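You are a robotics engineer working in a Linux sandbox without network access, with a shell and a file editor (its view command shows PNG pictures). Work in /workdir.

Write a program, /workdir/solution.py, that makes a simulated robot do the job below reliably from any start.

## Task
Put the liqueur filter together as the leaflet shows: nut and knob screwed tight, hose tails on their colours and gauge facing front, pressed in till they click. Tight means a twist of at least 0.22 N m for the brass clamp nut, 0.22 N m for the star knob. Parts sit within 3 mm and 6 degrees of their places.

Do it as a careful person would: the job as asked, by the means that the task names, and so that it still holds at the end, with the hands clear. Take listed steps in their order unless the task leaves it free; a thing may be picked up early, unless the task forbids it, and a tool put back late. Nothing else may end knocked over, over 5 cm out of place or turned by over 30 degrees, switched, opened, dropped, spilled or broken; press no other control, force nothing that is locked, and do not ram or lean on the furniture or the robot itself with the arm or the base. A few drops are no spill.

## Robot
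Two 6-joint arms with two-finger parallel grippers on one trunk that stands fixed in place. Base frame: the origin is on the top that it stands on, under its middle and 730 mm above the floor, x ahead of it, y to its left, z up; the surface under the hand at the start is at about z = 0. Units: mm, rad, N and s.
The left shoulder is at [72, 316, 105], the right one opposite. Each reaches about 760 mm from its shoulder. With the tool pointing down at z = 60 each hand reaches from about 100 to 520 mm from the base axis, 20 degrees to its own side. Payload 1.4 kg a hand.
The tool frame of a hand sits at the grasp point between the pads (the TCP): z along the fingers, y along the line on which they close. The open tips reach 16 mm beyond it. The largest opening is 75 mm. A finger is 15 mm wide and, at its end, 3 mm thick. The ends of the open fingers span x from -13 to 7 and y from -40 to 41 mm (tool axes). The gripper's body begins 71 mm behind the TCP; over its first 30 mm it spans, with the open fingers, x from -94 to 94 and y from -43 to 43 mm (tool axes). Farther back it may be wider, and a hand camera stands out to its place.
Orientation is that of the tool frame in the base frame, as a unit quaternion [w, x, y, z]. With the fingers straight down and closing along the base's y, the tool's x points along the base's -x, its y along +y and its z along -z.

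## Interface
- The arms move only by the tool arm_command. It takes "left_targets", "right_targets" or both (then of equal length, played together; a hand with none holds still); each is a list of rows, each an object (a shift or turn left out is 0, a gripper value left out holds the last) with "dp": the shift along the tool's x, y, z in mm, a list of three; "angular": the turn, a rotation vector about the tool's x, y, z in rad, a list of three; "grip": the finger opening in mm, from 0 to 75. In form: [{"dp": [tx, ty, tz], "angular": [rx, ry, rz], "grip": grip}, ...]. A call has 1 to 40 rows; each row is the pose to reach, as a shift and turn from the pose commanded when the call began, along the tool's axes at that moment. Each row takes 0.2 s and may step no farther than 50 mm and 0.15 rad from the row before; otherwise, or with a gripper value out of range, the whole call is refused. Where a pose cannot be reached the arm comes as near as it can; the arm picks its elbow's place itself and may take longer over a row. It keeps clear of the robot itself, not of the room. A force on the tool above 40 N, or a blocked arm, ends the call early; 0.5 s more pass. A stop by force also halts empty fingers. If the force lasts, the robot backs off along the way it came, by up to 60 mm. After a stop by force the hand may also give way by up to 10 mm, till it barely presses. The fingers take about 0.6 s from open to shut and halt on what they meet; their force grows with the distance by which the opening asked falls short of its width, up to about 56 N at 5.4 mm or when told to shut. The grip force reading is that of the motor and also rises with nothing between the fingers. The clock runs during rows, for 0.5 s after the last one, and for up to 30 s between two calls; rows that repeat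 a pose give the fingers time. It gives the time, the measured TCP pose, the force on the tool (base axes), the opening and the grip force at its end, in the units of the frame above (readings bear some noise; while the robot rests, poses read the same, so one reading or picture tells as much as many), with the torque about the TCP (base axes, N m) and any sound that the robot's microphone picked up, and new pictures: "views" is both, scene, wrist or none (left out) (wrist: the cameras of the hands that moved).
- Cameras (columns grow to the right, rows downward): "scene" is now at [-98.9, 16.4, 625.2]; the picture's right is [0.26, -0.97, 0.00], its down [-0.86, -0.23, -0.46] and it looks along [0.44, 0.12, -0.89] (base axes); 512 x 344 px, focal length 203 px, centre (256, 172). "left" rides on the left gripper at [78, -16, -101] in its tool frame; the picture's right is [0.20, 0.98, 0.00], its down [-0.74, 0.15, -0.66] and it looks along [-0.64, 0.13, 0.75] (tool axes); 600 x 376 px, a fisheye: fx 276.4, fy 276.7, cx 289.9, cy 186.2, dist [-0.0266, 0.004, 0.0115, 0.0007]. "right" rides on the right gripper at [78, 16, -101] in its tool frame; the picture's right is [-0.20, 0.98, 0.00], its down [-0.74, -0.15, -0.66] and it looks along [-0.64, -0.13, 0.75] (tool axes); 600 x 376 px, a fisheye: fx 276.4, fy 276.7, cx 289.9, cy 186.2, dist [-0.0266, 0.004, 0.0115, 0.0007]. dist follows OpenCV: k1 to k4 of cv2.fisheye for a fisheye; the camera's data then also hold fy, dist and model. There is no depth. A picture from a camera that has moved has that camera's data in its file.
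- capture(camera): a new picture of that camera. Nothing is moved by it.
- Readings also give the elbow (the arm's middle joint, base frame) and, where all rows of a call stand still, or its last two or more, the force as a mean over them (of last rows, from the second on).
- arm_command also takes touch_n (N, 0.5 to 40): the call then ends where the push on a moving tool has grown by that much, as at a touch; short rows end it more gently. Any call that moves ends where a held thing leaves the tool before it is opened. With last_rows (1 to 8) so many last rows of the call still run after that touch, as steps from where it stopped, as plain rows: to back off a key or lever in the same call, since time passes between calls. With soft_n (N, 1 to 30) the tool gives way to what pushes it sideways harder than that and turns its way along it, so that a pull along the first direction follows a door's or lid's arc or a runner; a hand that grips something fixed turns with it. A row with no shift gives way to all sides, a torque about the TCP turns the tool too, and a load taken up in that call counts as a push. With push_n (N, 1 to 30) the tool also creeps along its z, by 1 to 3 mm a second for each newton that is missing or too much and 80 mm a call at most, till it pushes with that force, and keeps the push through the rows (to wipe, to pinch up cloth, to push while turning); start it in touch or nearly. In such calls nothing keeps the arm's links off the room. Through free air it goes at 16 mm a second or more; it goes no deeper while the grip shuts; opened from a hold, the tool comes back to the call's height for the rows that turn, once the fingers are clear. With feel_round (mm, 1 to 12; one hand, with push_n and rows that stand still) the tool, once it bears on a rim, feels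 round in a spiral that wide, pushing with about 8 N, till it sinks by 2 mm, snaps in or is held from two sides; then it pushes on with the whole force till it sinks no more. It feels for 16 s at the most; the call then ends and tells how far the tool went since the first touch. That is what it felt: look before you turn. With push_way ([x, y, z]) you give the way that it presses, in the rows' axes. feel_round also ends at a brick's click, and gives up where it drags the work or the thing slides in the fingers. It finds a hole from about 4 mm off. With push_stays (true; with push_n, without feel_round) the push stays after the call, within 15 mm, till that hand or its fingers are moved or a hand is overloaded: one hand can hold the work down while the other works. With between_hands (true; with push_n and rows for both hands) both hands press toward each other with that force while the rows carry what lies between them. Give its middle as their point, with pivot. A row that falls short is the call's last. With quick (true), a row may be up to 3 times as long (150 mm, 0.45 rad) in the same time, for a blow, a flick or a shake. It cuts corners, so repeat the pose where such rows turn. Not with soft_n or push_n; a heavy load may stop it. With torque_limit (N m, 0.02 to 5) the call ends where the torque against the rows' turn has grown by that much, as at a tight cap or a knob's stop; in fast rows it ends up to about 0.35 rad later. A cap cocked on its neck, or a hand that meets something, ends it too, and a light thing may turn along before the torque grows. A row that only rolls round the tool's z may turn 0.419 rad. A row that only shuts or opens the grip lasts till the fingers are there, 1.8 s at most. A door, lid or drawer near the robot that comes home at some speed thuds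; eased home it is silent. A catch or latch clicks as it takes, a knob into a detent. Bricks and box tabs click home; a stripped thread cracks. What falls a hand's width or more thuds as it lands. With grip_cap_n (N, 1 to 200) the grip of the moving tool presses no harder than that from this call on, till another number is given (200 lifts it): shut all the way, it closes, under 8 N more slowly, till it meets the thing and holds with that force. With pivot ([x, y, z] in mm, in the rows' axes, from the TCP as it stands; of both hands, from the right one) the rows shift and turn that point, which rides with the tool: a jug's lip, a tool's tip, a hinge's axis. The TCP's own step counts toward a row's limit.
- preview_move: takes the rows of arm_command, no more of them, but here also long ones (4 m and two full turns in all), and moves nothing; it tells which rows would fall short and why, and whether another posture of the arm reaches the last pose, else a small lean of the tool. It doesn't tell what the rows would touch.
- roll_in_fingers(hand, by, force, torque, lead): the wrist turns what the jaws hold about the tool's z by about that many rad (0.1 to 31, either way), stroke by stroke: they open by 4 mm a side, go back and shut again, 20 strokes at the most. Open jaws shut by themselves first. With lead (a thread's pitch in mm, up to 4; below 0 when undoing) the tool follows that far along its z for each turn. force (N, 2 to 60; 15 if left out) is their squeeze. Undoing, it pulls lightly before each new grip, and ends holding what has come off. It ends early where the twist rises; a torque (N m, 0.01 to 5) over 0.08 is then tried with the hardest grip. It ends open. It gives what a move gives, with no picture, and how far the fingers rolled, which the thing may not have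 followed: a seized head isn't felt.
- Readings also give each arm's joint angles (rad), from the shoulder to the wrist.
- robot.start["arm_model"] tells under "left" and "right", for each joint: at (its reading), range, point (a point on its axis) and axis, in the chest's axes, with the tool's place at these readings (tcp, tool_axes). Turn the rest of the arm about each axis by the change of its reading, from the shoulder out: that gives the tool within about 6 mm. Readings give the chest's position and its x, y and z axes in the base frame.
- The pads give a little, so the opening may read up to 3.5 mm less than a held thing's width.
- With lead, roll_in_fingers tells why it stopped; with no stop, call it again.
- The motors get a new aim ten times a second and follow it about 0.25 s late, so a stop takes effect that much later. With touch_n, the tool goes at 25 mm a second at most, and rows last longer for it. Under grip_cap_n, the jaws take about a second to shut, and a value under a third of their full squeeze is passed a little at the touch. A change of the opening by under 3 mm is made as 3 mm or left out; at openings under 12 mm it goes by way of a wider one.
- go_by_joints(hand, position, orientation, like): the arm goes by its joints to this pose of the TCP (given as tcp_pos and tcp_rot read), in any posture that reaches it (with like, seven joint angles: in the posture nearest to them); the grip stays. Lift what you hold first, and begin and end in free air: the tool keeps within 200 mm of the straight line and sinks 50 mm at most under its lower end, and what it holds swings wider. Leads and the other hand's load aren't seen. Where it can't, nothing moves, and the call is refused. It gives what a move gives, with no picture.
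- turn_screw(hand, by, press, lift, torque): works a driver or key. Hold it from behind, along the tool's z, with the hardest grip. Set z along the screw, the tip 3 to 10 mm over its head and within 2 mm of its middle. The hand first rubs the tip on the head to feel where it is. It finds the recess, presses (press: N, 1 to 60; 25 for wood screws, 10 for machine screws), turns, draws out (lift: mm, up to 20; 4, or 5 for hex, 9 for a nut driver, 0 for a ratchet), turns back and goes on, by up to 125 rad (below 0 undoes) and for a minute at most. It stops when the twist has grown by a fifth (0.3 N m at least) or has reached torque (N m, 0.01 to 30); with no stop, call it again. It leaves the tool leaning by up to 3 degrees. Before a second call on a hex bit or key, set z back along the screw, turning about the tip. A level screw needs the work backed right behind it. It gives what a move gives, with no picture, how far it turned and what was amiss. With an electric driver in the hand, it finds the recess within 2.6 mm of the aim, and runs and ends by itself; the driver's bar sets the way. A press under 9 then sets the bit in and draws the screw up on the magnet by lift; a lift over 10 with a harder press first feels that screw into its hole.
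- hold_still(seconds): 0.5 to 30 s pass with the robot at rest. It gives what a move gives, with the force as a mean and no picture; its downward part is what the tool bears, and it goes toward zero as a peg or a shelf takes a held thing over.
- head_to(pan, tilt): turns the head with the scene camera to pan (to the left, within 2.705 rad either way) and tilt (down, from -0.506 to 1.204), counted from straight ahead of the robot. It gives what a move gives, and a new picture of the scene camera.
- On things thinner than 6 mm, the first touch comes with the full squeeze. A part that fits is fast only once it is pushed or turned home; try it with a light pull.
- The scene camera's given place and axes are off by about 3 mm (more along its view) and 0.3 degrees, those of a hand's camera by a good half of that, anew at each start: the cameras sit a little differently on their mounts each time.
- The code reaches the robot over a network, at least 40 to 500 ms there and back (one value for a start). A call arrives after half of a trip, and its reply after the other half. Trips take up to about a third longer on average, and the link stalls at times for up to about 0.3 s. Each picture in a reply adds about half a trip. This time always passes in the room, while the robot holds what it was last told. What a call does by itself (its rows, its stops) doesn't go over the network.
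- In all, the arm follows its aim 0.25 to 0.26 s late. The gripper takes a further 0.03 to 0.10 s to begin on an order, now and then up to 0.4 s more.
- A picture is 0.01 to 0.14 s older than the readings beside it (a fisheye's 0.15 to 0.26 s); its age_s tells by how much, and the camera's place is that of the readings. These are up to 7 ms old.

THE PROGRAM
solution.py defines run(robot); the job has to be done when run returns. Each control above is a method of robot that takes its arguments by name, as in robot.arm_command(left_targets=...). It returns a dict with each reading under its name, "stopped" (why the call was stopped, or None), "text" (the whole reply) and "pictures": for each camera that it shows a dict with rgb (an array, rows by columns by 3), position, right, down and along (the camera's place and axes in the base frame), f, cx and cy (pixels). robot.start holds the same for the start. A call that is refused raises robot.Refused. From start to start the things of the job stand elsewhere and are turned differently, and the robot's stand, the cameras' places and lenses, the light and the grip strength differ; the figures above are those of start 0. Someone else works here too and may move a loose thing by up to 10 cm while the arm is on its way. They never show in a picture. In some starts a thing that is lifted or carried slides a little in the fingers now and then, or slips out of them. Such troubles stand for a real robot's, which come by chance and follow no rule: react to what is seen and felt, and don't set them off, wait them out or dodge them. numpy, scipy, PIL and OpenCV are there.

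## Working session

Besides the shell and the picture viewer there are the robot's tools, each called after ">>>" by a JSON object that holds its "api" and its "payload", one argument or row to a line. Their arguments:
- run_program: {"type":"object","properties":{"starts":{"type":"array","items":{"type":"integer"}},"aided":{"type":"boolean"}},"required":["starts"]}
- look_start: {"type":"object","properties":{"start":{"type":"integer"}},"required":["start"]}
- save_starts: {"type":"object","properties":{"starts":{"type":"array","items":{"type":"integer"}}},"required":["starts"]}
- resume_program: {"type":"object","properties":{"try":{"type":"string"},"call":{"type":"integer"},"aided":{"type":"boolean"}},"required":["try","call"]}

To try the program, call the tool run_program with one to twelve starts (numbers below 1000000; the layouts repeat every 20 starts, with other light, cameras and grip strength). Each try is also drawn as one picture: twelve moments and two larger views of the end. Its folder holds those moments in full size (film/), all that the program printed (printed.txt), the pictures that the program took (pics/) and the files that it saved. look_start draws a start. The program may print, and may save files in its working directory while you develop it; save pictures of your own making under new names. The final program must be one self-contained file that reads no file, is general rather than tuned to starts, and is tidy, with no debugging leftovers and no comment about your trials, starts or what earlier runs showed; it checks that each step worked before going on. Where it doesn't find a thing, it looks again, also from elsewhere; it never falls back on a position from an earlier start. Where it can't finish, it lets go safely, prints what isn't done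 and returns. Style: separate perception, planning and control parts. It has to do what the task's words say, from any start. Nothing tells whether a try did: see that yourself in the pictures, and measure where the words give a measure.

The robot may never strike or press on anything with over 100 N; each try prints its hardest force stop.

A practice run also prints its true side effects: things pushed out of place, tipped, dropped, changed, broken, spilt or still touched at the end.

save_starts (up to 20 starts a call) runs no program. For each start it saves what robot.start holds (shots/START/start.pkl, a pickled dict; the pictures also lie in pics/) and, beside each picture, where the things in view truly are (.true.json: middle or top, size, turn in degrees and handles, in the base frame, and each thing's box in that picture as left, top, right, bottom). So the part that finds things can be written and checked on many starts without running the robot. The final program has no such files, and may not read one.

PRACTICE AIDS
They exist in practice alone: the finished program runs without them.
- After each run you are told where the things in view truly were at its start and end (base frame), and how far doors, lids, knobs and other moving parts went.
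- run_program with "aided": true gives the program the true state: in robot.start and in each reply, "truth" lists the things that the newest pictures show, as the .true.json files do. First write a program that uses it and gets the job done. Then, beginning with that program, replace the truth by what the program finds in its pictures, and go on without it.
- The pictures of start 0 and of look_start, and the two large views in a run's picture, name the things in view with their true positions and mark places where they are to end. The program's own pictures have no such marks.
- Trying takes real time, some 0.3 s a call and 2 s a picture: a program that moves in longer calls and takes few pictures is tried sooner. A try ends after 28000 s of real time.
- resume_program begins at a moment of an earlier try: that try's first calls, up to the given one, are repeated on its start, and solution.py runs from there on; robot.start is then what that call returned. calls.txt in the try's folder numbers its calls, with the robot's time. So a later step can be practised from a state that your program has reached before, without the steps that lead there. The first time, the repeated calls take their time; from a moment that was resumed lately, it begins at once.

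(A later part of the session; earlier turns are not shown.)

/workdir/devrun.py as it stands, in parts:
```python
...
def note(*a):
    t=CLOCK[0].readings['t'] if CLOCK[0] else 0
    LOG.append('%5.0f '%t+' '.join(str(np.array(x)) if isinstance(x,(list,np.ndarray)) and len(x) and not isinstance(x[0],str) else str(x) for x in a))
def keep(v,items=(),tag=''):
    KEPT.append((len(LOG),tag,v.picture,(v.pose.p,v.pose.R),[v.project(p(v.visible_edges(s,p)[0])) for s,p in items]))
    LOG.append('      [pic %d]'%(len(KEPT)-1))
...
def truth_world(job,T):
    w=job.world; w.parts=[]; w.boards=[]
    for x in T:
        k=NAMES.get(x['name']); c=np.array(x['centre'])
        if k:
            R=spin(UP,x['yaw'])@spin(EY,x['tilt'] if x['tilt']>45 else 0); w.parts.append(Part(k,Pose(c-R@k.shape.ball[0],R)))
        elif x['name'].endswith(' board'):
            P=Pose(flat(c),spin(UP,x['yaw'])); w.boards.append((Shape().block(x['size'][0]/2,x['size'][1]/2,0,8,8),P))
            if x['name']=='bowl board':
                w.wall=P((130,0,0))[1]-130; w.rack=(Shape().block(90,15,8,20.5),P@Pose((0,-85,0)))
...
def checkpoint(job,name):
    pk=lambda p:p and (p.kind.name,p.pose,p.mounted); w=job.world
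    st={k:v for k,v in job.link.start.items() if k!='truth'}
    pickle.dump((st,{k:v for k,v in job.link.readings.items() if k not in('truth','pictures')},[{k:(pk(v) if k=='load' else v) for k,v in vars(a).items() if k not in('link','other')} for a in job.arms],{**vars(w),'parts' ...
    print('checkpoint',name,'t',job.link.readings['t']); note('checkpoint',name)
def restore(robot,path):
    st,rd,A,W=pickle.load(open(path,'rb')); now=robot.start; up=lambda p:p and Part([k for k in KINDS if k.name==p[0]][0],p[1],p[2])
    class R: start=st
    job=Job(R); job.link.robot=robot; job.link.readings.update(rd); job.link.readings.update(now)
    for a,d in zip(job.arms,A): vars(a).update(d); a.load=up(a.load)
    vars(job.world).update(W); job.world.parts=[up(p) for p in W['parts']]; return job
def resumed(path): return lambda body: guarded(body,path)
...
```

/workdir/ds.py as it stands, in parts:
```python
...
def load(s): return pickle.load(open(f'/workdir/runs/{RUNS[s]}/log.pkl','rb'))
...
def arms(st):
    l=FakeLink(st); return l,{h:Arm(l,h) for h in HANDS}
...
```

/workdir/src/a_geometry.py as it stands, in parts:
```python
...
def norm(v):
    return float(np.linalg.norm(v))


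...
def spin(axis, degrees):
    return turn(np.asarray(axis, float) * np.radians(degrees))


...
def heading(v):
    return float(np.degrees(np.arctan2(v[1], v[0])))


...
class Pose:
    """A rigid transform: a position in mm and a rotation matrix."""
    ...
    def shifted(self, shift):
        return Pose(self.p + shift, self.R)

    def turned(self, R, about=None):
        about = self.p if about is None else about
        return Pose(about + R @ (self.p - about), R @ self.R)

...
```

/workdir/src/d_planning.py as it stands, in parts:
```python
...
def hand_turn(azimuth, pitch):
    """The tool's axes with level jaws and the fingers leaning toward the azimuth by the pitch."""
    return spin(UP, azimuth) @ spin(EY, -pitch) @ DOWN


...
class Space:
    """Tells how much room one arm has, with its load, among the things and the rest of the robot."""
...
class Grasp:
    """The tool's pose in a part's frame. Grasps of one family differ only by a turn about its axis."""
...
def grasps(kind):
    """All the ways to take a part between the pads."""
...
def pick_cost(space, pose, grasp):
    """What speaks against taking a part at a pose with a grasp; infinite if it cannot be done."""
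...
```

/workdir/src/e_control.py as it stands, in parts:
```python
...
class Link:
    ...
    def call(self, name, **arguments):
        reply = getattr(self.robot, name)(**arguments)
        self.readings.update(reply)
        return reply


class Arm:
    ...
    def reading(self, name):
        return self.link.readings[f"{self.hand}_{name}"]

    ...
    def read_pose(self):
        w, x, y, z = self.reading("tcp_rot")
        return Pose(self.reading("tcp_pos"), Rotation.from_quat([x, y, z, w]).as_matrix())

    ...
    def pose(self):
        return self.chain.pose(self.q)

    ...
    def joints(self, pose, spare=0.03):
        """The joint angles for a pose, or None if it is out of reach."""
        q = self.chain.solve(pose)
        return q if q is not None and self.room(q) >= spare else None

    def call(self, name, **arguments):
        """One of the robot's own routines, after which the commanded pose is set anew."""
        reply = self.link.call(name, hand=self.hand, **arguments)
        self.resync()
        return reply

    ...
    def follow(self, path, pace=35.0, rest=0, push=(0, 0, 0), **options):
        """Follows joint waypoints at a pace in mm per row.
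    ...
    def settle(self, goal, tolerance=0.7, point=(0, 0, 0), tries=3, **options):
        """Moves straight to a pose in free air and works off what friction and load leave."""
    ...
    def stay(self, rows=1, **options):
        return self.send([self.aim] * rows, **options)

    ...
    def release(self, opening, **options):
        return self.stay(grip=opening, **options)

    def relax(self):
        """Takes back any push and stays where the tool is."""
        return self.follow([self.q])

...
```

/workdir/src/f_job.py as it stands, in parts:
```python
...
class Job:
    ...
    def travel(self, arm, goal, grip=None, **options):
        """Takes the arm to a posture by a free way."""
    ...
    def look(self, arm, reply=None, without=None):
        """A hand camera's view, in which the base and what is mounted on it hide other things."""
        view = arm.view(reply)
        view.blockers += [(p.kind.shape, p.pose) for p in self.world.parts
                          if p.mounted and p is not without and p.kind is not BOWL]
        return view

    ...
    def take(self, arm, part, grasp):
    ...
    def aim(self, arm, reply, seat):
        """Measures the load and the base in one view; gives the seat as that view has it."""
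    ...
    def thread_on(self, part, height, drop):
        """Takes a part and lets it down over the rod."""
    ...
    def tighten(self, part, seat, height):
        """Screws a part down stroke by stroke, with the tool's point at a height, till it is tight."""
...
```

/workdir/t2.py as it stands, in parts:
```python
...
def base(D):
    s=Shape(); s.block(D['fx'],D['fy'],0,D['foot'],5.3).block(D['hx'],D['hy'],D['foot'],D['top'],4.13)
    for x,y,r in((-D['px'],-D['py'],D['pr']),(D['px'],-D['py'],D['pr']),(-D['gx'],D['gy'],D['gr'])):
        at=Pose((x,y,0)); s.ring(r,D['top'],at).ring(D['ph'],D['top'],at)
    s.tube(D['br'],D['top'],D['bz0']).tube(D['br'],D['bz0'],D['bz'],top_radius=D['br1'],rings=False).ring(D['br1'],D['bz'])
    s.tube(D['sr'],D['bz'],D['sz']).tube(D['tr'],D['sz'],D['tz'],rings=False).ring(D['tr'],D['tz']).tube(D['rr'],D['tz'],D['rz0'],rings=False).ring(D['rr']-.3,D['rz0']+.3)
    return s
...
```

View /workdir/start0/pics/000_scene.png

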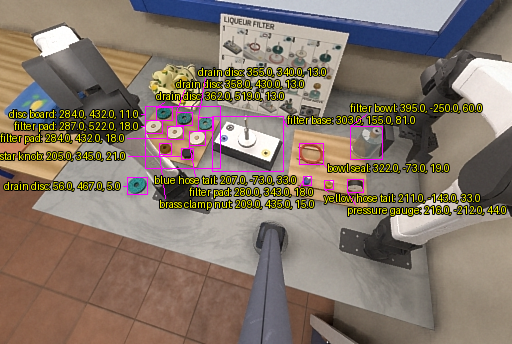

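```bash
cd /workdir; ls runs; grep " 777.3" runs/021_start9/calls.txt | cut -c1-200; cat runs/021_start9/log.txt | tail -40; ls shots | tr '\n' ' '; cat ds.py dev.py t15.py t16.py
```

```text
002_start5
003_start0
004_start0
005_start0
006_start5
007_start5
008_start14
008_start25
008_start9
009_start14
010_start4
011_start25
011_start27
011_start31
011_start36
011_start39
011_start53
012_start9
013_start9
014_start9
015_start13
015_start5
015_start9
016_start9
017_start9
018_start9
019_start9
020_start9
021_start9
323 777.3 s arm_command
  730 plan bowl right 2.7 (28, 95)
  738 see bowl 0.74 0.7 0.93 [-1.9 -0.9  2.9 -1.5 -1.4 -0.2]
  738 colour 0
  745 at [ 0.4 -1.  -1.2  0.1 -0.  -0.2]
  747 width 27.5 26.3
  749 load 0.64 0.79 [-0.1 -0.4  1.5  0.4 -1.5 -0.2]
      [pic 0]
  760 down 124 [-0.1 -0.4 -1.7] [-1.8 -0.1 -4.4]
  764 down 42 [0.5 0.3 0.3] [ 1.5  0.1 -1.4]
  764 load 0.55 0.79 [ 0.3  0.3  0.3 -0.2  0.5  0.1]
      [pic 1]
  764 base 0.56 0.27 [2.1 2.2 2.3 0.1 0.  0. ]
      [pic 2]
  767 down 42 [1.3 2.  1.9] [-1.  -2.6 -4.4]
  770 down 20 [-1.  -2.9 -3.6] [-1.9 -2.9 -4.5]
  773 down 0 [-1.2 -1.2  0.8] [-1.   0.2  1.4]
      [pic 3]
  777 placed 0.53 0.85 [ 2.8  2.1  1.9  1.5 -1.1 -0. ]
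      [pic 4]
  777 checkpoint bowl
  777 plan star knob right 0.11 (20, 11)
  782 see star knob 0.0 0.47 1.0 [ 1.7  0.2  5.5  0.5 -5.8 -5.9]
  782 colour 0.7467096997676669
  782 Traceback (most recent call last):
  File "/workdir/devrun.py", line 55, in run
    try: body(job)
         ~~~~^^^^^
  File "solution.py", line 7, in run
    k=one(KNOB); job.thread_on(k,KNOB_SEAT+5,0); checkpoint(job,'knob'); print([x for x in job.link.readings['truth'] if 'knob' in x['name']])
                 ~~~~~~~~~~~~~^^^^^^^^^^^^^^^^^
  File "/workdir/src/f_job.py", line 202, in thread_on
    self.take(arm, part, grasp)
    ~~~~~~~~~^^^^^^^^^^^^^^^^^^
  File "/workdir/src/f_job.py", line 165, in take
    raise Trouble(f"the {part.kind.name} is not where it was")
d_planning.Trouble: the star knob is not where it was

0 1 10 11 12 13 14 15 16 17 18 19 2 3 4 5 6 7 8 9 import sys; sys.path.insert(0,'/workdir/src'); sys.path.insert(0,'/workdir')
import pickle,glob,cv2,numpy as np
from dev import sheet
np.set_printoptions(precision=2,suppress=True,linewidth=170)
RUNS={4:'010_start4',**{s:f'011_start{s}' for s in(25,27,36,39,31,53)}}
def load(s): return pickle.load(open(f'/workdir/runs/{RUNS[s]}/log.pkl','rb'))
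from e_control import *
class FakeLink:
    def __init__(s,st): s.readings=dict(st); s.robot=s; s.start=st
def arms(st):
    l=FakeLink(st); return l,{h:Arm(l,h) for h in HANDS}
def mkview(l,A,e):
    tag,h,w,r=e; l.readings.update(r)
    if h=='scene': return View(r['pictures'][h],camera_pose(r['pictures'][h]))
    A[h].way=w; return A[h].view(r)
def draw(v,items,k=3,col=(255,0,255)):
    im=cv2.resize(v.rgb,None,fx=k,fy=k,interpolation=cv2.INTER_CUBIC)
    for shape,pose in items:
        P,T,_=v.visible_edges(shape,pose)
        for u in (v.project(pose(P))+.5)*k-.5: cv2.circle(im,tuple((u*4).round().astype(int)),3,col,-1,cv2.LINE_AA,2)
    return im
def crop(v,items,at,R,size=360):
    k=size/2/R; u=v.project(at); im=draw(v,items,k)
    return cv2.getRectSubPix(im,(size,size),tuple(((u+.5)*k).tolist()))
import numpy as np, pickle, cv2
from scipy.spatial.transform import Rotation as Rot
np.set_printoptions(precision=2,suppress=True,linewidth=160)
def qR(q): return Rot.from_quat([q[1],q[2],q[3],q[0]]).as_matrix()
def Rq(R):
    x,y,z,w=Rot.from_matrix(R).as_quat(); return [float(w),float(x),float(y),float(z)]
def rv(R): return Rot.from_matrix(R).as_rotvec()
def Rv(v): return Rot.from_rotvec(v).as_matrix()
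DOWN=np.diag([-1.,1,-1])
def ori(yaw=0,pitch=0,roll=0):
    "yaw about base z, fingers leaned outward by pitch, then roll about tool z (deg)"
    return Rv([0,0,np.radians(yaw)])@Rv([0,-np.radians(pitch),0])@DOWN@Rv([0,0,np.radians(roll)])
class Kin:
    def __init__(s,m,chest):
        k=[0,1,3,4,5,6]; s.k=k
        s.q0=np.array(m['at'])[k]; s.lim=np.array(m['range'])[k]
        s.p=np.array(m['point'])[k]+chest; s.a=np.array(m['axis'])[k]; s.a/=np.linalg.norm(s.a,axis=1)[:,None]
        s.tcp=np.array(m['tcp'])+chest; s.R=Rot.from_matrix(np.array(m['tool_axes']).T).as_matrix()
    def fk(s,q,jac=False):
        R=np.eye(3); t=np.zeros(3); P=[];A=[]
        for i in range(6):
            P.append(R@s.p[i]+t); A.append(R@s.a[i])
            Ri=Rv(s.a[i]*(q[i]-s.q0[i])); t=R@(s.p[i]-Ri@s.p[i])+t; R=R@Ri
        p=R@s.tcp+t
        if jac:
            P=np.array(P);A=np.array(A)
            return p,R@s.R,np.vstack([np.cross(A,p-P).T,A.T]),P
        return p,R@s.R
    def ik(s,p,R,q=None):
        q=np.array(s.q0 if q is None else q,float); W=np.array([1,1,1,200,200,200.])
        for it in range(60):
            pp,RR,J,_=s.fk(q,True); e=np.r_[p-pp,rv(R@RR.T)]*W
            if np.linalg.norm(e)<0.05: break
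            J=J*W[:,None]; d=np.linalg.solve(J.T@J+25*np.eye(6),J.T@e)
            q=np.clip(q+d*min(1,0.4/np.abs(d).max()),s.lim[:,0],s.lim[:,1])
        return q,np.linalg.norm(e)
class Bot:
    def __init__(s,robot):
        s.r=robot; s.last=dict(robot.start); s.log=[]; s.n=0; s.verbose=False
        s.cmd={h:s.pose(h) for h in('left','right')}
        if 'arm_model' in robot.start:
            s.kin={h:Kin(robot.start['arm_model'][h],np.array(robot.start['chest position'])) for h in('left','right')}
    def pose(s,h): return np.array(s.last[h+'_tcp_pos']),qR(s.last[h+'_tcp_rot'])
    def call(s,name,tag='',**k):
        r=getattr(s.r,name)(**k); s.last.update(r); s.log.append((name,tag,k,r,{h:(c[0].copy(),c[1].copy()) for h,c in s.cmd.items()})); return r
    def move(s,h,p=None,R=None,grip=None,step=30,astep=0.12,hold=0,tag='',**k):
        p0,R0=s.cmd[h]; p=p0 if p is None else np.array(p,float); R=R0 if R is None else R
        d=R0.T@(p-p0); w=rv(R0.T@R); n=int(max(1,np.ceil(np.linalg.norm(d)/step),np.ceil(np.linalg.norm(w)/astep)))
        if n+hold>40:
            s.move(h,(p+p0)/2,R0@Rv(w/2),grip,step,astep); return s.move(h,p,R,grip,step,astep,hold,tag,**k)
        rows=[dict(dp=list(d*min(1,i/n)),angular=list(w*min(1,i/n))) for i in range(1,n+1+hold)]
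        if grip is not None:
            for r in rows: r['grip']=grip
        s.cmd[h]=(p,R)
        r=s.call('arm_command',tag,**{h+'_targets':rows},**k)
        pm,Rm=s.pose(h)
        bad=[v for kk,v in r.items() if 'out of reach' in kk]
        if bad or r['stopped']: s.cmd[h]=(pm,Rm); print('   RESYNC',bad)
        if s.verbose: print(f"{tag} t={r['t']} {h} cmd",p,'err',pm-p,'rot',np.degrees(rv(Rm@R.T)),'F',r[h+'_ft_force'],'g',r[h+'_grip_width'],r['stopped'] or '')
        return r
    def go(s,h,p,pitch,roll=0,yaw=None,**k):
        R=ori(az(h,p) if yaw is None else yaw,pitch,roll)
        e=s.kin[h].ik(np.array(p,float),R)[1]
        if e>0.5: print('unreach',p,pitch,e); return
        return s.move(h,p,R,**k)
    def save(s): pickle.dump((s.r.start,s.log),open('log.pkl','wb'))
def ray(P,uv):
    uv=np.asarray(uv,float); x=(uv[...,0]-P['cx'])/P['f']; y=(uv[...,1]-P['cy'])/P.get('fy',P['f'])
    if 'dist' in P:
        k=P['dist']; td=np.hypot(x,y)+1e-12; t=td.copy()
        for _ in range(8): t=td/(1+k[0]*t**2+k[1]*t**4+k[2]*t**6+k[3]*t**8)
        d=np.stack([x/td*np.sin(t),y/td*np.sin(t),np.cos(t)],-1)
    else: d=np.stack([x,y,np.ones_like(x)],-1)
    return d@np.array([P['right'],P['down'],P['along']])
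def proj(P,X):
    c=(np.asarray(X,float)-P['position'])@np.array([P['right'],P['down'],P['along']]).T
    if 'dist' in P:
        k=P['dist']; r=np.hypot(c[...,0],c[...,1])+1e-12; t=np.arctan2(r,c[...,2]); s=t*(1+k[0]*t**2+k[1]*t**4+k[2]*t**6+k[3]*t**8)/r
    else: s=1/c[...,2]
    return np.stack([c[...,0]*s*P['f']+P['cx'],c[...,1]*s*P.get('fy',P['f'])+P['cy']],-1)
def onz(P,uv,z):
    d=ray(P,uv); return P['position']+d*((z-P['position'][2])/d[...,2])[...,None]
CAM={'left':np.array([78,-16,-101.]),'right':np.array([78,16,-101.])}
AX={'left':np.array([60,300.]),'right':np.array([60,-300.])}
def az(h,p): return np.degrees(np.arctan2(p[1]-AX[h][1],p[0]-AX[h][0]))
def sheet(ims,cols,path,scale=1):
    ims=[cv2.resize(i,None,fx=scale,fy=scale,interpolation=cv2.INTER_CUBIC) if scale!=1 else i for i in ims]
    while len(ims)%cols: ims.append(ims[0]*0)
    cv2.imwrite(path,np.vstack([np.hstack(ims[i:i+cols]) for i in range(0,len(ims),cols)])[...,::-1])
from fitdims import *
import time
NAMES={'seal':'bowl seal','clamp nut':'brass clamp nut','bowl':'filter bowl','blue tail':'blue hose tail','yellow tail':'yellow hose tail','gauge':'pressure gauge'}
ims=[]
for s in [int(a) for a in sys.argv[1].split(',')]:
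    T,V,b=calibrated(s)
    for K in KINDS:
        if len(sys.argv)>2 and K.name not in sys.argv[2].split(','): continue
        tr=[np.array(x['centre']) for x in T if x['name']==NAMES.get(K.name,K.name)]
        t0=time.time(); hit={};miss={};fp=[]
        for i,(tag,h,v) in enumerate(V):
            if h=='scene' and i!=4: continue
            v.blockers=v.blockers[:1 if h!='scene' else 0]+[(BASE,b)]
            F=find_parts(v,K); c='scene' if h=='scene' else 'near' if tag not in('survey','cal') else 'far'
            ok=set()
            for f in F:
                m=f.pose(K.shape.ball[0]); d=[norm(m-t) for t in tr]
                if d and min(d)<(22 if h=='scene' else 14): ok.add(int(np.argmin(d))); hit.setdefault(c,[]).append(f.score)
                else: fp.append((i,round(f.score,2),m.round().tolist(),round(min(d,default=-1)))); ims.append(crop(v,[(K.shape,f.pose)],m,K.shape.ball[1]*v.focal[0]/norm(m-v.pose.p)*1.6,160))
            for j,t in enumerate(tr):
                if j not in ok and v.shows(t+np.vstack([circle(K.shape.ball[1],0,8)])).all() and (h=='scene' or norm(t-v.pose.p)<380):
                    miss.setdefault(c,[]).append((i,round(norm(t-v.pose.p)))); im=crop(v,[],t,K.shape.ball[1]*v.focal[0]/norm(t-v.pose.p)*1.6,160); im[:6]=(255,0,0); cv2.putText(im,f'{s}/{i}',(2,20),0,.5,(255,0,0),1); ims.append(im)
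        print(s,K.name,'%.1fs'%((time.time()-t0)/len(V)),{c:(len(x),round(min(x),2)) for c,x in hit.items()},'MISS',miss,'FP',len(fp),fp[:3])
if ims: sheet(ims[:60],10,'v/a.png')
from devrun import *
import ds
for s in (4,27,36,39,53):
    st,T,log=ds.load(s)
    class R: start=st
    job=Job(R); truth_world(job,T); b=T[0]; job.world.base=Pose(flat(b['centre']),spin(UP,b['yaw'])); t0=time.time()
    for a,az in zip(job.arms,(45,0)):
        P=radial_pose(a,az,230,205,19); x,y,z,w=Rotation.from_matrix(P.R).as_quat(); job.link.readings.update({a.hand+'_tcp_pos':P.p,a.hand+'_tcp_rot':[w,x,y,z]})
    legs=base_spot(job.world,job.arms); print(s,job.world.base.p,b['yaw'],legs,'%.1fs'%(time.time()-t0),[round(norm(legs[-1]-a.chain.foot)) for a in job.arms]); job.move_base(Pose(legs[-1],job.world.base.R))
    for k,h,d in((SEAL,DECK,32),(DISC,BOSS_TOP,47),(PAD,63,37),(NUT,105,8),(BOWL,BOWL_SEAT,10),(KNOB,KNOB_SEAT,10)):
        for p in [p for p in job.world.parts if p.kind is k]:
            t0=time.time(); g=rod_goal(job.world.base,h,d)
            c,gr,a=min(((*best_transfer(Space(job.world,a),p,g),a) for a in job.arms),key=lambda o:o[0])
            w=gr and placing(Space(job.world,a,p),gr.tool.inv,gr.width+10,g)
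            print('  ',k.name,p.pose.p,a.hand,'%.2f'%c,gr and (gr.family,round(w.release)),'%.1fs'%(time.time()-t0))
```

```bash
cd /workdir; cat > solution.py <<'E'
import sys; sys.path.insert(0,"/workdir")
from devrun import *
@resumed('/workdir/runs/021_start9/bowl.ck')
def run(job):
    def one(k): return min((p for p in job.world.parts if p.kind is k and not p.mounted),key=lambda p:p.pose.p[0])
    k=one(KNOB); k.pose=k.pose.turned(spin(UP,30))
    job.thread_on(k,KNOB_SEAT+5,0); checkpoint(job,'knob'); print([x for x in job.link.readings['truth'] if 'knob' in x['name']])
    job.tighten(k,KNOB_SEAT,163); checkpoint(job,'knobtight')
E
sed -i "s/R=spin(UP,x\['yaw'\])@spin(EY/R=spin(UP,x['yaw']+30*(k is KNOB))@spin(EY/" devrun.py; grep -n "30\*(k" devrun.py | cut -c1-80
```

```text
20:            R=spin(UP,x['yaw']+30*(k is KNOB))@spin(EY,x['tilt'] if x['tilt']
```

>>> {"api": "resume_program", "payload": {
  "try": "021_start9",
  "call": 323,
  "aided": true
}}

```text
start 9: the program ran to its end; ended at 1298 s after 128 calls; force stops 0; side effects: none; picture: runs/022_start9/film.png
truly, at the start (base frame, mm): filter base middle [351.0, -2.0, 81.0], turned -88.0 degrees; drain disc middle [412.0, 420.0, 13.0], turned -80.0 degrees; filter pad middle [313.0, 381.0, 18.0], turned 90.0 degrees; drain disc middle [406.0, 334.0, 13.0], turned 68.0 degrees; filter pad middle [313.0, 291.0, 18.0], turned 90.0 degrees; drain disc middle [389.0, 201.0, 13.0], turned 90.0 degrees; filter pad middle [314.0, 201.0, 18.0], turned 90.0 degrees; drain disc middle [112.0, 418.0, 5.0], turned -10.0 degrees; bowl seal middle [383.0, -219.0, 19.0], turned 90.0 degrees; filter bowl middle [454.0, -325.0, 60.0], turned 15.0 degrees; brass clamp nut middle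 [223.0, 269.0, 15.0], turned 76.0 degrees; star knob middle [239.0, 201.0, 21.0], turned 90.0 degrees; blue hose tail middle [268.0, -211.0, 33.0], turned -90.0 degrees; yellow hose tail middle [239.0, -297.0, 20.0], turned 92.0 degrees; pressure gauge middle [268.0, -351.0, 44.0], turned -90.0 degrees; bowl board middle [353.0, -281.0, 10.0], turned -90.0 degrees
truly, at the end (base frame, mm): filter base middle [169.0, -12.0, 81.0], turned -88.0 degrees; drain disc middle [169.0, -13.0, 99.0], turned 175.0 degrees; filter pad middle [170.0, -13.0, 64.0], turned -5.0 degrees; drain disc middle [169.0, -13.0, 85.0], turned -15.0 degrees; filter pad middle [169.0, -13.0, 78.0], turned 14.0 degrees; drain disc middle [169.0, -12.0, 71.0], turned 38.0 degrees; filter pad middle [169.0, -13.0, 92.0], turned 28.0 degrees; drain disc middle [169.0, -12.0, 57.0], turned 38.0 degrees; bowl seal middle [170.0, -12.0, 43.0], turned -83.0 degrees; filter bowl middle [170.0, -13.0, 97.0], turned 139.0 degrees; brass clamp nut middle [169.0, -12.0, 111.0], turned -23.0 degrees; star knob middle [109.0, 128.0, 13.0], turned 96.0 degrees; blue hose tail middle [267.0, -212.0, 33.0], turned -90.0 degrees; yellow hose tail middle [239.0, -298.0, 20.0], turned 1.0 degrees; pressure gauge middle [267.0, -352.0, 44.0], turned -90.0 degrees; disc board middle [313.0, 291.0, 11.0], turned -90.0 degrees
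checkpoint knob t 810.0
[{'name': 'star knob', 'centre': [109.0, 128.0, 13.0], 'size': [40.0, 40.0, 26.0], 'yaw': 96.0, 'tilt': 180, 'foot_top_z': [0.0, 26.0]}]
checkpoint knobtight t 1297.8
cpu 3
```

```bash
cd /workdir; head -40 runs/022_start9/log.txt; head -30 runs/022_start9/trace.txt | cut -c1-230; python3 show.py 022s9:all 4 380
```

```text
  777 plan star knob right 0.11 (20, 11)
  782 see star knob 0.8 0.85 1.0 [ 2.   0.7  4.9  0.6  0.3 -0.2]
  782 colour 0.7503452607327037
  789 at [-1.1  0.2 -3.7 -0.2  0.  -0. ]
  791 width 38.1 25.9
  793 load 0.71 0.81 [-0.4  0.   0.9 -0.1 -1.6 -0.6]
      [pic 0]
  798 load 0.69 0.81 [-0.1 -0.3  0.1  0.5 -0.1  0.9]
      [pic 1]
  798 base 0.61 0.34 [-0.1  0.3  2.6 -0.3  0.5  0.3]
      [pic 2]
  801 down 14 [1.2 1.6 0.6] [-1.2 -1.1 -2.9]
  804 down 0 [0.8 1.2 7. ] [0.9 1.8 8.9]
      [pic 3]
  810 placed 0.19 1.0 [ 4.4 -1.3  7.   2.1 -2.1 -2.7]
      [pic 4]
  810 checkpoint knob
  812 base 0.7 0.33 [-0.2  0.2  2.4 -0.2  0.2  0.1]
      [pic 5]
  831 stroke -90 25.7 None [ 0.  -0.2  0. ] 0.07
  849 stroke -89 25.7 None [1.2 2.5 2.3] 0.09
  867 stroke -89 25.7 None [1.1 3.  2.5] 0.09
  885 stroke -90 25.7 None [-1.1 -0.1 -0.4] 0.05
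  903 stroke -90 25.7 None [0.  2.  0.4] 0.05
  922 stroke -89 25.7 None [0.  1.7 0.8] 0.02
  939 stroke -90 25.7 None [2.5 3.  2.7] 0.02
  957 stroke -90 25.7 None [0.5 2.7 0.6] 0.01
  977 stroke -89 25.7 None [0.7 1.8 1.5] 0.08
  996 stroke -89 25.7 None [0.7 1.7 1.4] 0.02
 1016 stroke -89 25.7 None [0.1 0.4 1.5] 0.05
 1034 stroke -90 25.7 None [-0.7  1.3  0.8] -0.01
 1051 stroke -90 25.7 None [-0.3  1.1  0.9] 0.04
 1069 stroke -90 25.7 None [0.3 2.7 1.4] 0.09
 1089 stroke -89 25.7 None [2.7 1.9 1.4] 0.05
 1108 stroke -89 25.7 None [-0.3  1.3 -0.3] 0.02
 1127 stroke -89 25.7 None [1.1 2.9 2. ] 0.05
 1145 stroke -89 25.7 None [1.4 1.9 0.7] 0.05
 1164 stroke -89 25.7 None [1.  1.5 1. ] 0.02
 1183 stroke -89 25.7 None [0.  2.4 0.5] 0.03
 1200 stroke -89 25.7 None [0.  0.7 0.8] 0.04
0 781.7 arm_ r n11  -> p[222.4 193.8  95.4] w59.4 g0 F[-2.2 -3.5 -1.6] T[0.03, 0.03, 0.01]  
1 783.8 arm_ r n5  -> p[229.8 206.6  66.3] w59.4 g0 F[-1.6 -4.8 -0.8] T[-0.07, -0.03, 0.04]  
2 785.0 arm_ r n1  -> p[229.6 203.8  66.3] w59.4 g0 F[-1.  -1.5  0. ] T[0.0, -0.02, -0.01]  
3 786.8 arm_ r n5  -> p[231.5 208.6  39.9] w59.4 g0 F[-0.8 -2.9 -0.1] T[-0.03, -0.01, -0.01]  
4 788.2 arm_ r n1  -> p[230.5 210.9  37. ] w59.4 g0 F[2.  6.8 1. ] T[-0.05, 0.01, 0.03]  
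5 789.2 arm_ r n1  -> p[227.  210.7  37.6] w59.4 g0 F[-0.1 -0.3 -0.9] T[0.01, -0.04, -0.06]  
6 791.4 arm_ r n1 {'grip_cap_n': 30.0} -> p[226.5 209.5  39.7] w38.1 g26 F[-0.1  0.3  0.5] T[0.01, -0.01, -0.02]  
7 793.4 arm_ r n6  -> p[226.3 210.2  69. ] w38.1 g26 F[-1.2 -4.4 -2. ] T[0.05, -0.06, -0.04]  
8 796.4 arm_ r n9  -> p[172.7  38.5 200.5] w38.1 g26 F[0.7 3.  1.5] T[0.0, -0.01, 0.01]  
9 798.5 arm_ r n6  -> p[161.   -5.1 191.3] w38.1 g26 F[-0.1  2.1  0.2] T[-0.06, -0.01, -0.03]  
10 799.9 arm_ r n1  -> p[162.2  -5.  194.5] w38.1 g27 F[-1.3 -2.  -1.3] T[0.0, -0.04, -0.05]  
11 801.1 arm_ r n1  -> p[165.   -1.9 196. ] w38.1 g26 F[-1.2 -1.1 -2.9] T[0.01, -0.04, -0.04]  
12 802.8 arm_ r n4  -> p[163.4  -2.2 188.8] w38.1 g26 F[0.8 1.  3.8] T[-0.04, 0.02, 0.01]  
13 803.9 arm_ r n1  -> p[163.3  -2.2 188.3] w38.1 g26 F[0.9 1.8 8.9] T[-0.08, 0.07, -0.04]  
14 capture
15 806.6 arm_ r n1  -> p[164.   -2.3 188.8] w47.0 g0 F[-0.4  0.   0.3] T[0.02, 0.02, -0.02]  {'right hand out of reach, approached as far as the arm can': "row 1 (row 1: the arm can't take that pose from this posture; short by 0.0
16 807.7 go_b r n0  -> p[164.   -2.3 188.8] w47.0 g0 F[ 0.5 -0.7 -0.5] T[0.0, 0.01, -0.01]  
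17 810.0 arm_ r n6  -> p[162.6 -15.9 221.4] w47.0 g0 F[-1.4 -1.3 -1.6] T[0.03, -0.02, -0.01]  
18 812.1 arm_ r n5  -> p[162.7  -0.7 195.9] w58.1 g0 F[ 0.  -2.6 -2.6] T[0.01, 0.02, 0.01]  
19 814.7 arm_ r n7  -> p[162.   -0.7 160.7] w58.1 g0 F[ 0.1 -1.4 -0.2] T[0.0, 0.03, 0.01]  
20 815.8 arm_ r n1  -> p[162.2  -0.3 164.6] w58.1 g0 F[1.  2.3 0.1] T[0.03, -0.01, -0.01]  
21 816.9 arm_ r n1  -> p[163.6  -0.1 166.3] w58.1 g0 F[0.4 3.3 1.8] T[0.02, 0.01, 0.02]  
22 820.6 arm_ r n14  -> p[161.9  -1.3 168. ] w58.1 g0 F[1.7 2.  2. ] T[-0.03, 0.0, -0.03]  
23 823.9 arm_ r n1 {'grip_cap_n': 15} -> p[161.7  -1.8 168.3] w27.5 g13 F[0.3 1.8 0.5] T[-0.02, -0.02, -0.04]  
24 831.2 arm_ r n32 {'torque_limit': 0.2} -> p[166.2  -0.  166.5] w25.7 g13 F[ 0.  -0.2  0. ] T[0.14, -0.06, 0.07]  
25 832.5 arm_ r n1  -> p[166.8   0.5 168.3] w49.7 g0 F[0.8 2.1 1.8] T[-0.03, 0.02, 0.05]  
26 838.3 arm_ r n24  -> p[163.9  -2.3 168.6] w49.7 g0 F[1.  2.6 1.1] T[0.0, -0.02, -0.06]  
27 841.2 arm_ r n1 {'grip_cap_n': 15} -> p[164.   -2.3 169.2] w25.7 g13 F[0.3 0.6 0.3] T[-0.04, -0.02, 0.0]  
28 848.6 arm_ r n32 {'torque_limit': 0.2} -> p[164.6  -0.5 167.5] w25.7 g12 F[1.2 2.5 2.3] T[-0.01, 0.01, 0.09]  
29 849.8 arm_ r n1  -> p[164.6  -0.4 167.4] w49.7 g0 F[0.4 1.8 1.7] T[-0.04, 0.02, 0.03]  
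```

View /workdir/v/a.png

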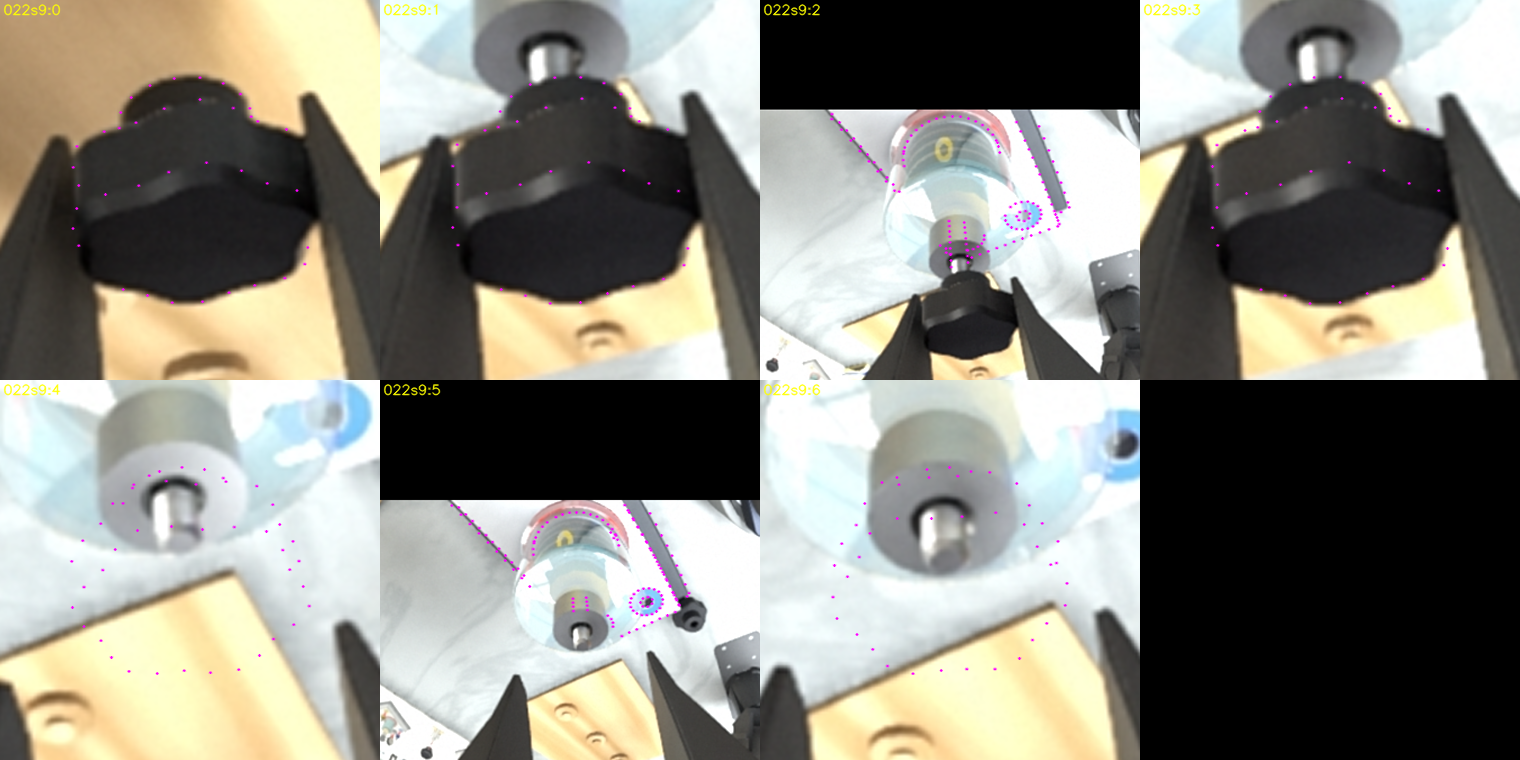

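```bash
cd /workdir; cat > t18.py <<'E'
from devrun import *
class Rb: start={}
job=restore(Rb,'runs/021_start9/bowl.ck'); a=job.arms[1]
print(np.degrees(a.chain.low),np.degrees(a.chain.high),np.degrees(a.offset), norm(job.world.base.p-a.chain.foot))
for r in (230,260,290,320):
  for z in (168,174,178,183):
    row=[]
    for pitch in (0,4,8,12,20):
        ok=[az for az in range(-130,131,5) if a.joints(Pose(a.chain.foot+vec(r,0,z),hand_turn(az,pitch)),0.0) is not None]
        row.append('%d:%s'%(pitch,(ok[0],ok[-1],len(ok)*5) if ok else None))
    print(r,z,*row)
K=pickle.load(open('runs/022_start9/kept.pkl','rb'))
im=K[5][2]['rgb']; print(im.shape)
E
python3 t18.py; ls runs/022_start9/film | head -20; python3 - <<'E'
import pickle,cv2,numpy as np,sys
sys.path.insert(0,'/workdir/src')
K=pickle.load(open('/workdir/runs/022_start9/kept.pkl','rb'))
im=K[5][2]['rgb']; c=im[120:210,440:560]; c=np.clip((c/255.)**0.6*255,0,255).astype(np.uint8)
cv2.imwrite('/workdir/v/a.png',cv2.resize(c,None,fx=6,fy=6,interpolation=cv2.INTER_CUBIC)[...,::-1])
E
```

```text
[-148.  -88.    2.  -88.    2. -118.] [173. 118. 175.  88. 178. 118.] [ 0.1 -0.1  0.   3.1  0.1 -2. ] 302.20076997330534
230 168 0:(-125, 125, 255) 4:(-120, 125, 250) 8:(-120, 115, 240) 12:(-105, 105, 215) 20:(-95, 95, 195)
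230 174 0:(-125, 125, 255) 4:(-120, 125, 250) 8:(-110, 110, 225) 12:(-100, 100, 205) 20:(-90, 90, 185)
230 178 0:(-125, 125, 255) 4:(-115, 115, 235) 8:(-100, 100, 205) 12:(-95, 95, 195) 20:(-85, 85, 175)
230 183 0:(-125, 125, 255) 4:(-100, 100, 205) 8:(-95, 95, 195) 12:(-90, 90, 185) 20:(-85, 85, 175)
260 168 0:(-120, 125, 250) 4:(-120, 125, 250) 8:(-115, 120, 240) 12:(-110, 110, 225) 20:(-95, 95, 195)
260 174 0:(-120, 125, 250) 4:(-120, 125, 250) 8:(-110, 110, 225) 12:(-100, 100, 205) 20:(-90, 90, 185)
260 178 0:(-120, 125, 250) 4:(-120, 125, 250) 8:(-105, 105, 215) 12:(-95, 95, 195) 20:(-90, 90, 185)
260 183 0:(-120, 125, 250) 4:(-110, 110, 225) 8:(-95, 95, 195) 12:(-90, 90, 185) 20:(-85, 85, 175)
290 168 0:(-120, 125, 250) 4:(-120, 125, 250) 8:(-115, 120, 240) 12:(-105, 105, 215) 20:(-95, 95, 195)
290 174 0:(-120, 125, 250) 4:(-120, 125, 250) 8:(-110, 110, 225) 12:(-100, 100, 205) 20:(-90, 90, 185)
290 178 0:(-120, 125, 250) 4:(-120, 125, 250) 8:(-105, 105, 215) 12:(-95, 95, 195) 20:(-90, 90, 185)
290 183 0:(-120, 125, 175) 4:(-110, 110, 225) 8:(-95, 95, 195) 12:(-90, 90, 185) 20:(-85, 85, 175)
320 168 0:(-120, 125, 250) 4:(-120, 120, 245) 8:(-115, 115, 235) 12:(-100, 100, 205) 20:(-90, 90, 185)
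320 174 0:(-120, 125, 175) 4:(-120, 120, 245) 8:(-105, 105, 215) 12:(-95, 95, 195) 20:(-90, 90, 185)
320 178 0:(-120, 125, 135) 4:(-115, 115, 235) 8:(-95, 95, 195) 12:(-90, 90, 185) 20:(-85, 85, 175)
320 183 0:(-120, 125, 75) 4:(-90, 90, 185) 8:(-85, 85, 175) 12:(-85, 85, 175) 20:(-85, 85, 175)
(376, 600, 3)
00_728s.png
01_766s.png
02_808s.png
03_856s.png
04_903s.png
05_957s.png
06_1016s.png
07_1069s.png
08_1127s.png
09_1190s.png
10_1255s.png
11_1298s.png
```

View /workdir/v/a.png

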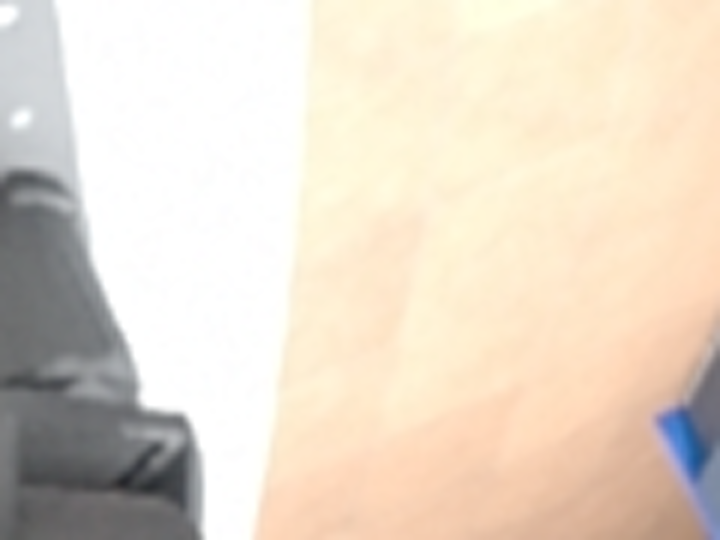

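```bash
cd /workdir; cat > solution.py <<'E'
import sys; sys.path.insert(0,"/workdir")
from devrun import *
@resumed('/workdir/runs/021_start9/bowl.ck')
def run(job):
    def one(k): return min((p for p in job.world.parts if p.kind is k and not p.mounted),key=lambda p:p.pose.p[0])
    def tr(tag):
        r=job.link.call('capture',camera='scene'); note(tag,[(x['centre'],x['yaw'],x['tilt']) for x in r['truth'] if 'knob' in x['name'] or 'base' in x['name']],arm.pose(k.pose.p),arm.reading('ft_force'),arm.reading('wrist_torque'))
    k=one(KNOB); k.pose=k.pose.turned(spin(UP,30)); arm=job.arms[1]; w=job.world
    sp=Space(w,arm)
    g=min((g for g in grasps(KNOB) if g.family[0]==0 and round(heading(-g.tool.R[:,0]))%60==0),key=lambda g:pick_cost(sp,k.pose,g))
    g=Grasp(g.tool.shifted(-UP*6),g.width,g.opening,g.family)
    job.take(arm,k,g)
    az=heading(w.base.p-arm.chain.foot)
    def tool(a,z):
        R=spin(UP,az+a-heading(-k.pose.inv.R[:,0])); return Pose(w.base.p+UP*z,R)@k.pose.inv
    seat=Pose(w.base.p+UP*160)
    print([arm.joints(tool(a,z),0) is not None for a in(90,0,-90) for z in(170,165,160)])
    reply=job.travel(arm,arm.joints(tool(90,170),-0.01),rest=1,views='wrist')
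    seat=job.aim(arm,reply,seat); dz=seat.p[2]-160
    arm.settle(tool(90,165+dz),0.6,k.pose.p,3,pace=10); tr('above'); checkpoint(job,'above')
    r=arm.stay(4,push_n=10,feel_round=4,push_way=(arm.read_pose.R.T@-UP).tolist()); note(r['text'][-400:]); tr('felt')
    keep(job.look(arm),[(KNOB.shape,arm.pose@k.pose)])
    P=arm.pose; c=P(k.pose.p)
    path=[arm.joints(P.turned(spin(UP,-a),c),-0.02) for a in range(5,181,5)]
    r=arm.follow(path,30,push=(0,0,-6)); tr('turned')
    arm.follow([arm.q],push=(0,0,6)); tr('pulled'); arm.relax()
    arm.release(55); tr('released')
    keep(job.look(arm),[(KNOB.shape,arm.pose@k.pose)])
E
```

```text
(no output)
```

>>> {"api": "resume_program", "payload": {
  "try": "021_start9",
  "call": 323,
  "aided": true
}}

```text
start 9: the program ran to its end; ended at 778 s after 0 calls; force stops 0; side effects: none; picture: runs/023_start9/film.png
truly, at the start (base frame, mm): filter base middle [351.0, -2.0, 81.0], turned -88.0 degrees; drain disc middle [412.0, 420.0, 13.0], turned -80.0 degrees; filter pad middle [313.0, 381.0, 18.0], turned 90.0 degrees; drain disc middle [406.0, 334.0, 13.0], turned 68.0 degrees; filter pad middle [313.0, 291.0, 18.0], turned 90.0 degrees; drain disc middle [389.0, 201.0, 13.0], turned 90.0 degrees; filter pad middle [314.0, 201.0, 18.0], turned 90.0 degrees; drain disc middle [112.0, 418.0, 5.0], turned -10.0 degrees; bowl seal middle [383.0, -219.0, 19.0], turned 90.0 degrees; filter bowl middle [454.0, -325.0, 60.0], turned 15.0 degrees; brass clamp nut middle [223.0, 269.0, 15.0], turned 76.0 degrees; star knob middle [239.0, 201.0, 21.0], turned 90.0 degrees; blue hose tail middle [268.0, -211.0, 33.0], turned -90.0 degrees; yellow hose tail middle [239.0, -297.0, 20.0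], turned 92.0 degrees; pressure gauge middle [268.0, -351.0, 44.0], turned -90.0 degrees; bowl board middle [353.0, -281.0, 10.0], turned -90.0 degrees
truly, at the end (base frame, mm): filter base middle [169.0, -12.0, 81.0], turned -88.0 degrees; drain disc middle [169.0, -13.0, 99.0], turned 175.0 degrees; filter pad middle [170.0, -13.0, 64.0], turned -5.0 degrees; drain disc middle [169.0, -13.0, 85.0], turned -15.0 degrees; filter pad middle [169.0, -13.0, 78.0], turned 14.0 degrees; drain disc middle [169.0, -12.0, 71.0], turned 37.0 degrees; filter pad middle [169.0, -13.0, 92.0], turned 28.0 degrees; drain disc middle [169.0, -12.0, 57.0], turned 38.0 degrees; bowl seal middle [169.0, -12.0, 43.0], turned 73.0 degrees; filter bowl middle [169.0, -13.0, 97.0], turned 122.0 degrees; brass clamp nut middle [169.0, -12.0, 111.0], turned -23.0 degrees; star knob middle [239.0, 201.0, 21.0], turned 90.0 degrees; yellow hose tail middle [239.0, -298.0, 20.0], turned 1.0 degrees; pressure gauge middle [267.0, -352.0, 44.0], turned -90.0 degrees; disc board middle [313.0, 291.0, 11.0], turned -90.0 degrees; bowl board middle [352.0, -281.0, 10.0], turned -90.0 degrees
ne 129, in stations
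    arm, pose = self.arm, self.arm.chain.pose(q)
                          ~~~~~~~~~~~~~~~~~~~^^^
  File "/workdir/src/a_geometry.py", line 291, in pose
    return self.frames(q)[0]
           ~~~~~~~~~~~^^^
  File "/workdir/src/a_geometry.py", line 284, in frames
    for point, axis, angle in zip(self.points, self.axes, q - self.home):
                                                          ~~^~~~~~~~~~~
TypeError: unsupported operand type(s) for -: 'NoneType' and 'float'

cpu 0
```

```bash
cd /workdir; sed -i "s/arm=job.arms\[1\]; w=job.world/arm=job.arms[0]; w=job.world; job.park(arm.other)/; s/g.family\[0\]==0 and/g.family[0]==10 and/; s/tool(90,/tool(80,/g; s/for a in(90,0,-90)/for a in(80,0,-80)/; s/range(5,181,5)/range(5,161,5)/" solution.py
```

```text
(no output)
```

>>> {"api": "resume_program", "payload": {
  "try": "021_start9",
  "call": 323,
  "aided": true
}}

```text
start 9: the program ran to its end; ended at 798 s after 9 calls; force stops 0; side effects: fl knob is still touched; picture: runs/024_start9/film.png
truly, at the start (base frame, mm): filter base middle [351.0, -2.0, 81.0], turned -88.0 degrees; drain disc middle [412.0, 420.0, 13.0], turned -80.0 degrees; filter pad middle [313.0, 381.0, 18.0], turned 90.0 degrees; drain disc middle [406.0, 334.0, 13.0], turned 68.0 degrees; filter pad middle [313.0, 291.0, 18.0], turned 90.0 degrees; drain disc middle [389.0, 201.0, 13.0], turned 90.0 degrees; filter pad middle [314.0, 201.0, 18.0], turned 90.0 degrees; drain disc middle [112.0, 418.0, 5.0], turned -10.0 degrees; bowl seal middle [383.0, -219.0, 19.0], turned 90.0 degrees; filter bowl middle [454.0, -325.0, 60.0], turned 15.0 degrees; brass clamp nut middle [223.0, 269.0, 15.0], turned 76.0 degrees; star knob middle [239.0, 201.0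, 21.0], turned 90.0 degrees; blue hose tail middle [268.0, -211.0, 33.0], turned -90.0 degrees; yellow hose tail middle [239.0, -297.0, 20.0], turned 92.0 degrees; pressure gauge middle [268.0, -351.0, 44.0], turned -90.0 degrees; bowl board middle [353.0, -281.0, 10.0], turned -90.0 degrees
truly, at the end (base frame, mm): filter base middle [169.0, -12.0, 81.0], turned -88.0 degrees; drain disc middle [169.0, -13.0, 99.0], turned 175.0 degrees; bowl seal middle [169.0, -12.0, 43.0], turned 73.0 degrees; filter bowl middle [169.0, -13.0, 97.0], turned 122.0 degrees; brass clamp nut middle [169.0, -12.0, 111.0], turned -23.0 degrees; star knob middle [239.0, 199.0, 45.0], turned 90.0 degrees; blue hose tail middle [267.0, -212.0, 33.0], turned -90.0 degrees; yellow hose tail middle [239.0, -298.0, 20.0], turned 1.0 degrees; pressure gauge middle [267.0, -352.0, 44.0], turned -90.0 degrees; disc board middle [313.0, 291.0, 11.0], turned -90.0 degrees; bowl board middle [352.0, -281.0, 10.0], turned -90.0 degrees; filter leaflet middle [605.0, 44.0, 133.0], turned -90.0 degrees; lemon print tea towel middle [580.0, 403.0, 18.0], its own corners [[672.0, 422.0, 1.0], [542.0, 514.0, 1.0], [521.0, 262.0, 1.0], [719.0, 391.0, 1.0]], 31% lying open
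[False, False, False, True, True, True, False, False, False]
ne 129, in stations
    arm, pose = self.arm, self.arm.chain.pose(q)
                          ~~~~~~~~~~~~~~~~~~~^^^
  File "/workdir/src/a_geometry.py", line 291, in pose
    return self.frames(q)[0]
           ~~~~~~~~~~~^^^
  File "/workdir/src/a_geometry.py", line 284, in frames
    for point, axis, angle in zip(self.points, self.axes, q - self.home):
                                                          ~~^~~~~~~~~~~
TypeError: unsupported operand type(s) for -: 'NoneType' and 'float'

cpu 1
```

```bash
cd /workdir; cat runs/024_start9/log.txt | cut -c1-600; python3 show.py 024s9:all 5 300
```

```text
  786 see star knob 0.83 0.78 1.0 [-1.3 -2.4  0.7 -0.4  0.8 -0.2]
  786 colour 0.8784487043955812
  793 at [-0.6  1.8  0.3  0.2  0.1  0. ]
  795 width 38.9 27.3
  797 load 0.77 0.86 [ 1.  -0.2 -1.7 -0.2  0.  -0.4]
      [pic 0]
  797 Traceback (most recent call last):
  File "/workdir/devrun.py", line 61, in run
    try: body(job)
         ~~~~^^^^^
  File "solution.py", line 18, in run
    reply=job.travel(arm,arm.joints(tool(80,170),-0.01),rest=1,views='wrist')
  File "/workdir/src/f_job.py", line 19, in travel
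    stops = space.route(arm.q, goal, width, arm.load)
  File "/workdir/src/d_planning.py", line 142, in route
    nodes = np.array([start, goal] + self.stations(start, width, load) + self.stations(goal, width, load))
                                                                         ~~~~~~~~~~~~~^^^^^^^^^^^^^^^^^^^
  File "/workdir/src/d_planning.py", line 129, in stations
    arm, pose = self.arm, self.arm.chain.pose(q)
                          ~~~~~~~~~~~~~~~~~~~^^^
  File "/workdir/src/a_geometry.py", line 291, in pose
    return self.frames(q)[0]
           ~~~~~~~~~~~^^^
  File "/workdir/src/a_geometry.py", line 284, in frames
    for point, axis, angle in zip(self.points, self.axes, q - self.home):
                                                          ~~^~~~~~~~~~~
TypeError: unsupported operand type(s) for -: 'NoneType' and 'float'
```

```bash
cd /workdir; sed -i "s/arm=job.arms\[0\]; w=job.world; job.park(arm.other)/arm=job.arms[1]; w=job.world/; s/g.family\[0\]==10 and/g.family[0]==20 and/; s/tool(80,/tool(70,/g; s/for a in(80,0,-80)/for a in(70,0,-70)/; s/range(5,161,5)/range(5,141,5)/; s/shifted(-UP\*6)/shifted(-UP*4)/" solution.py
```

```text
(no output)
```

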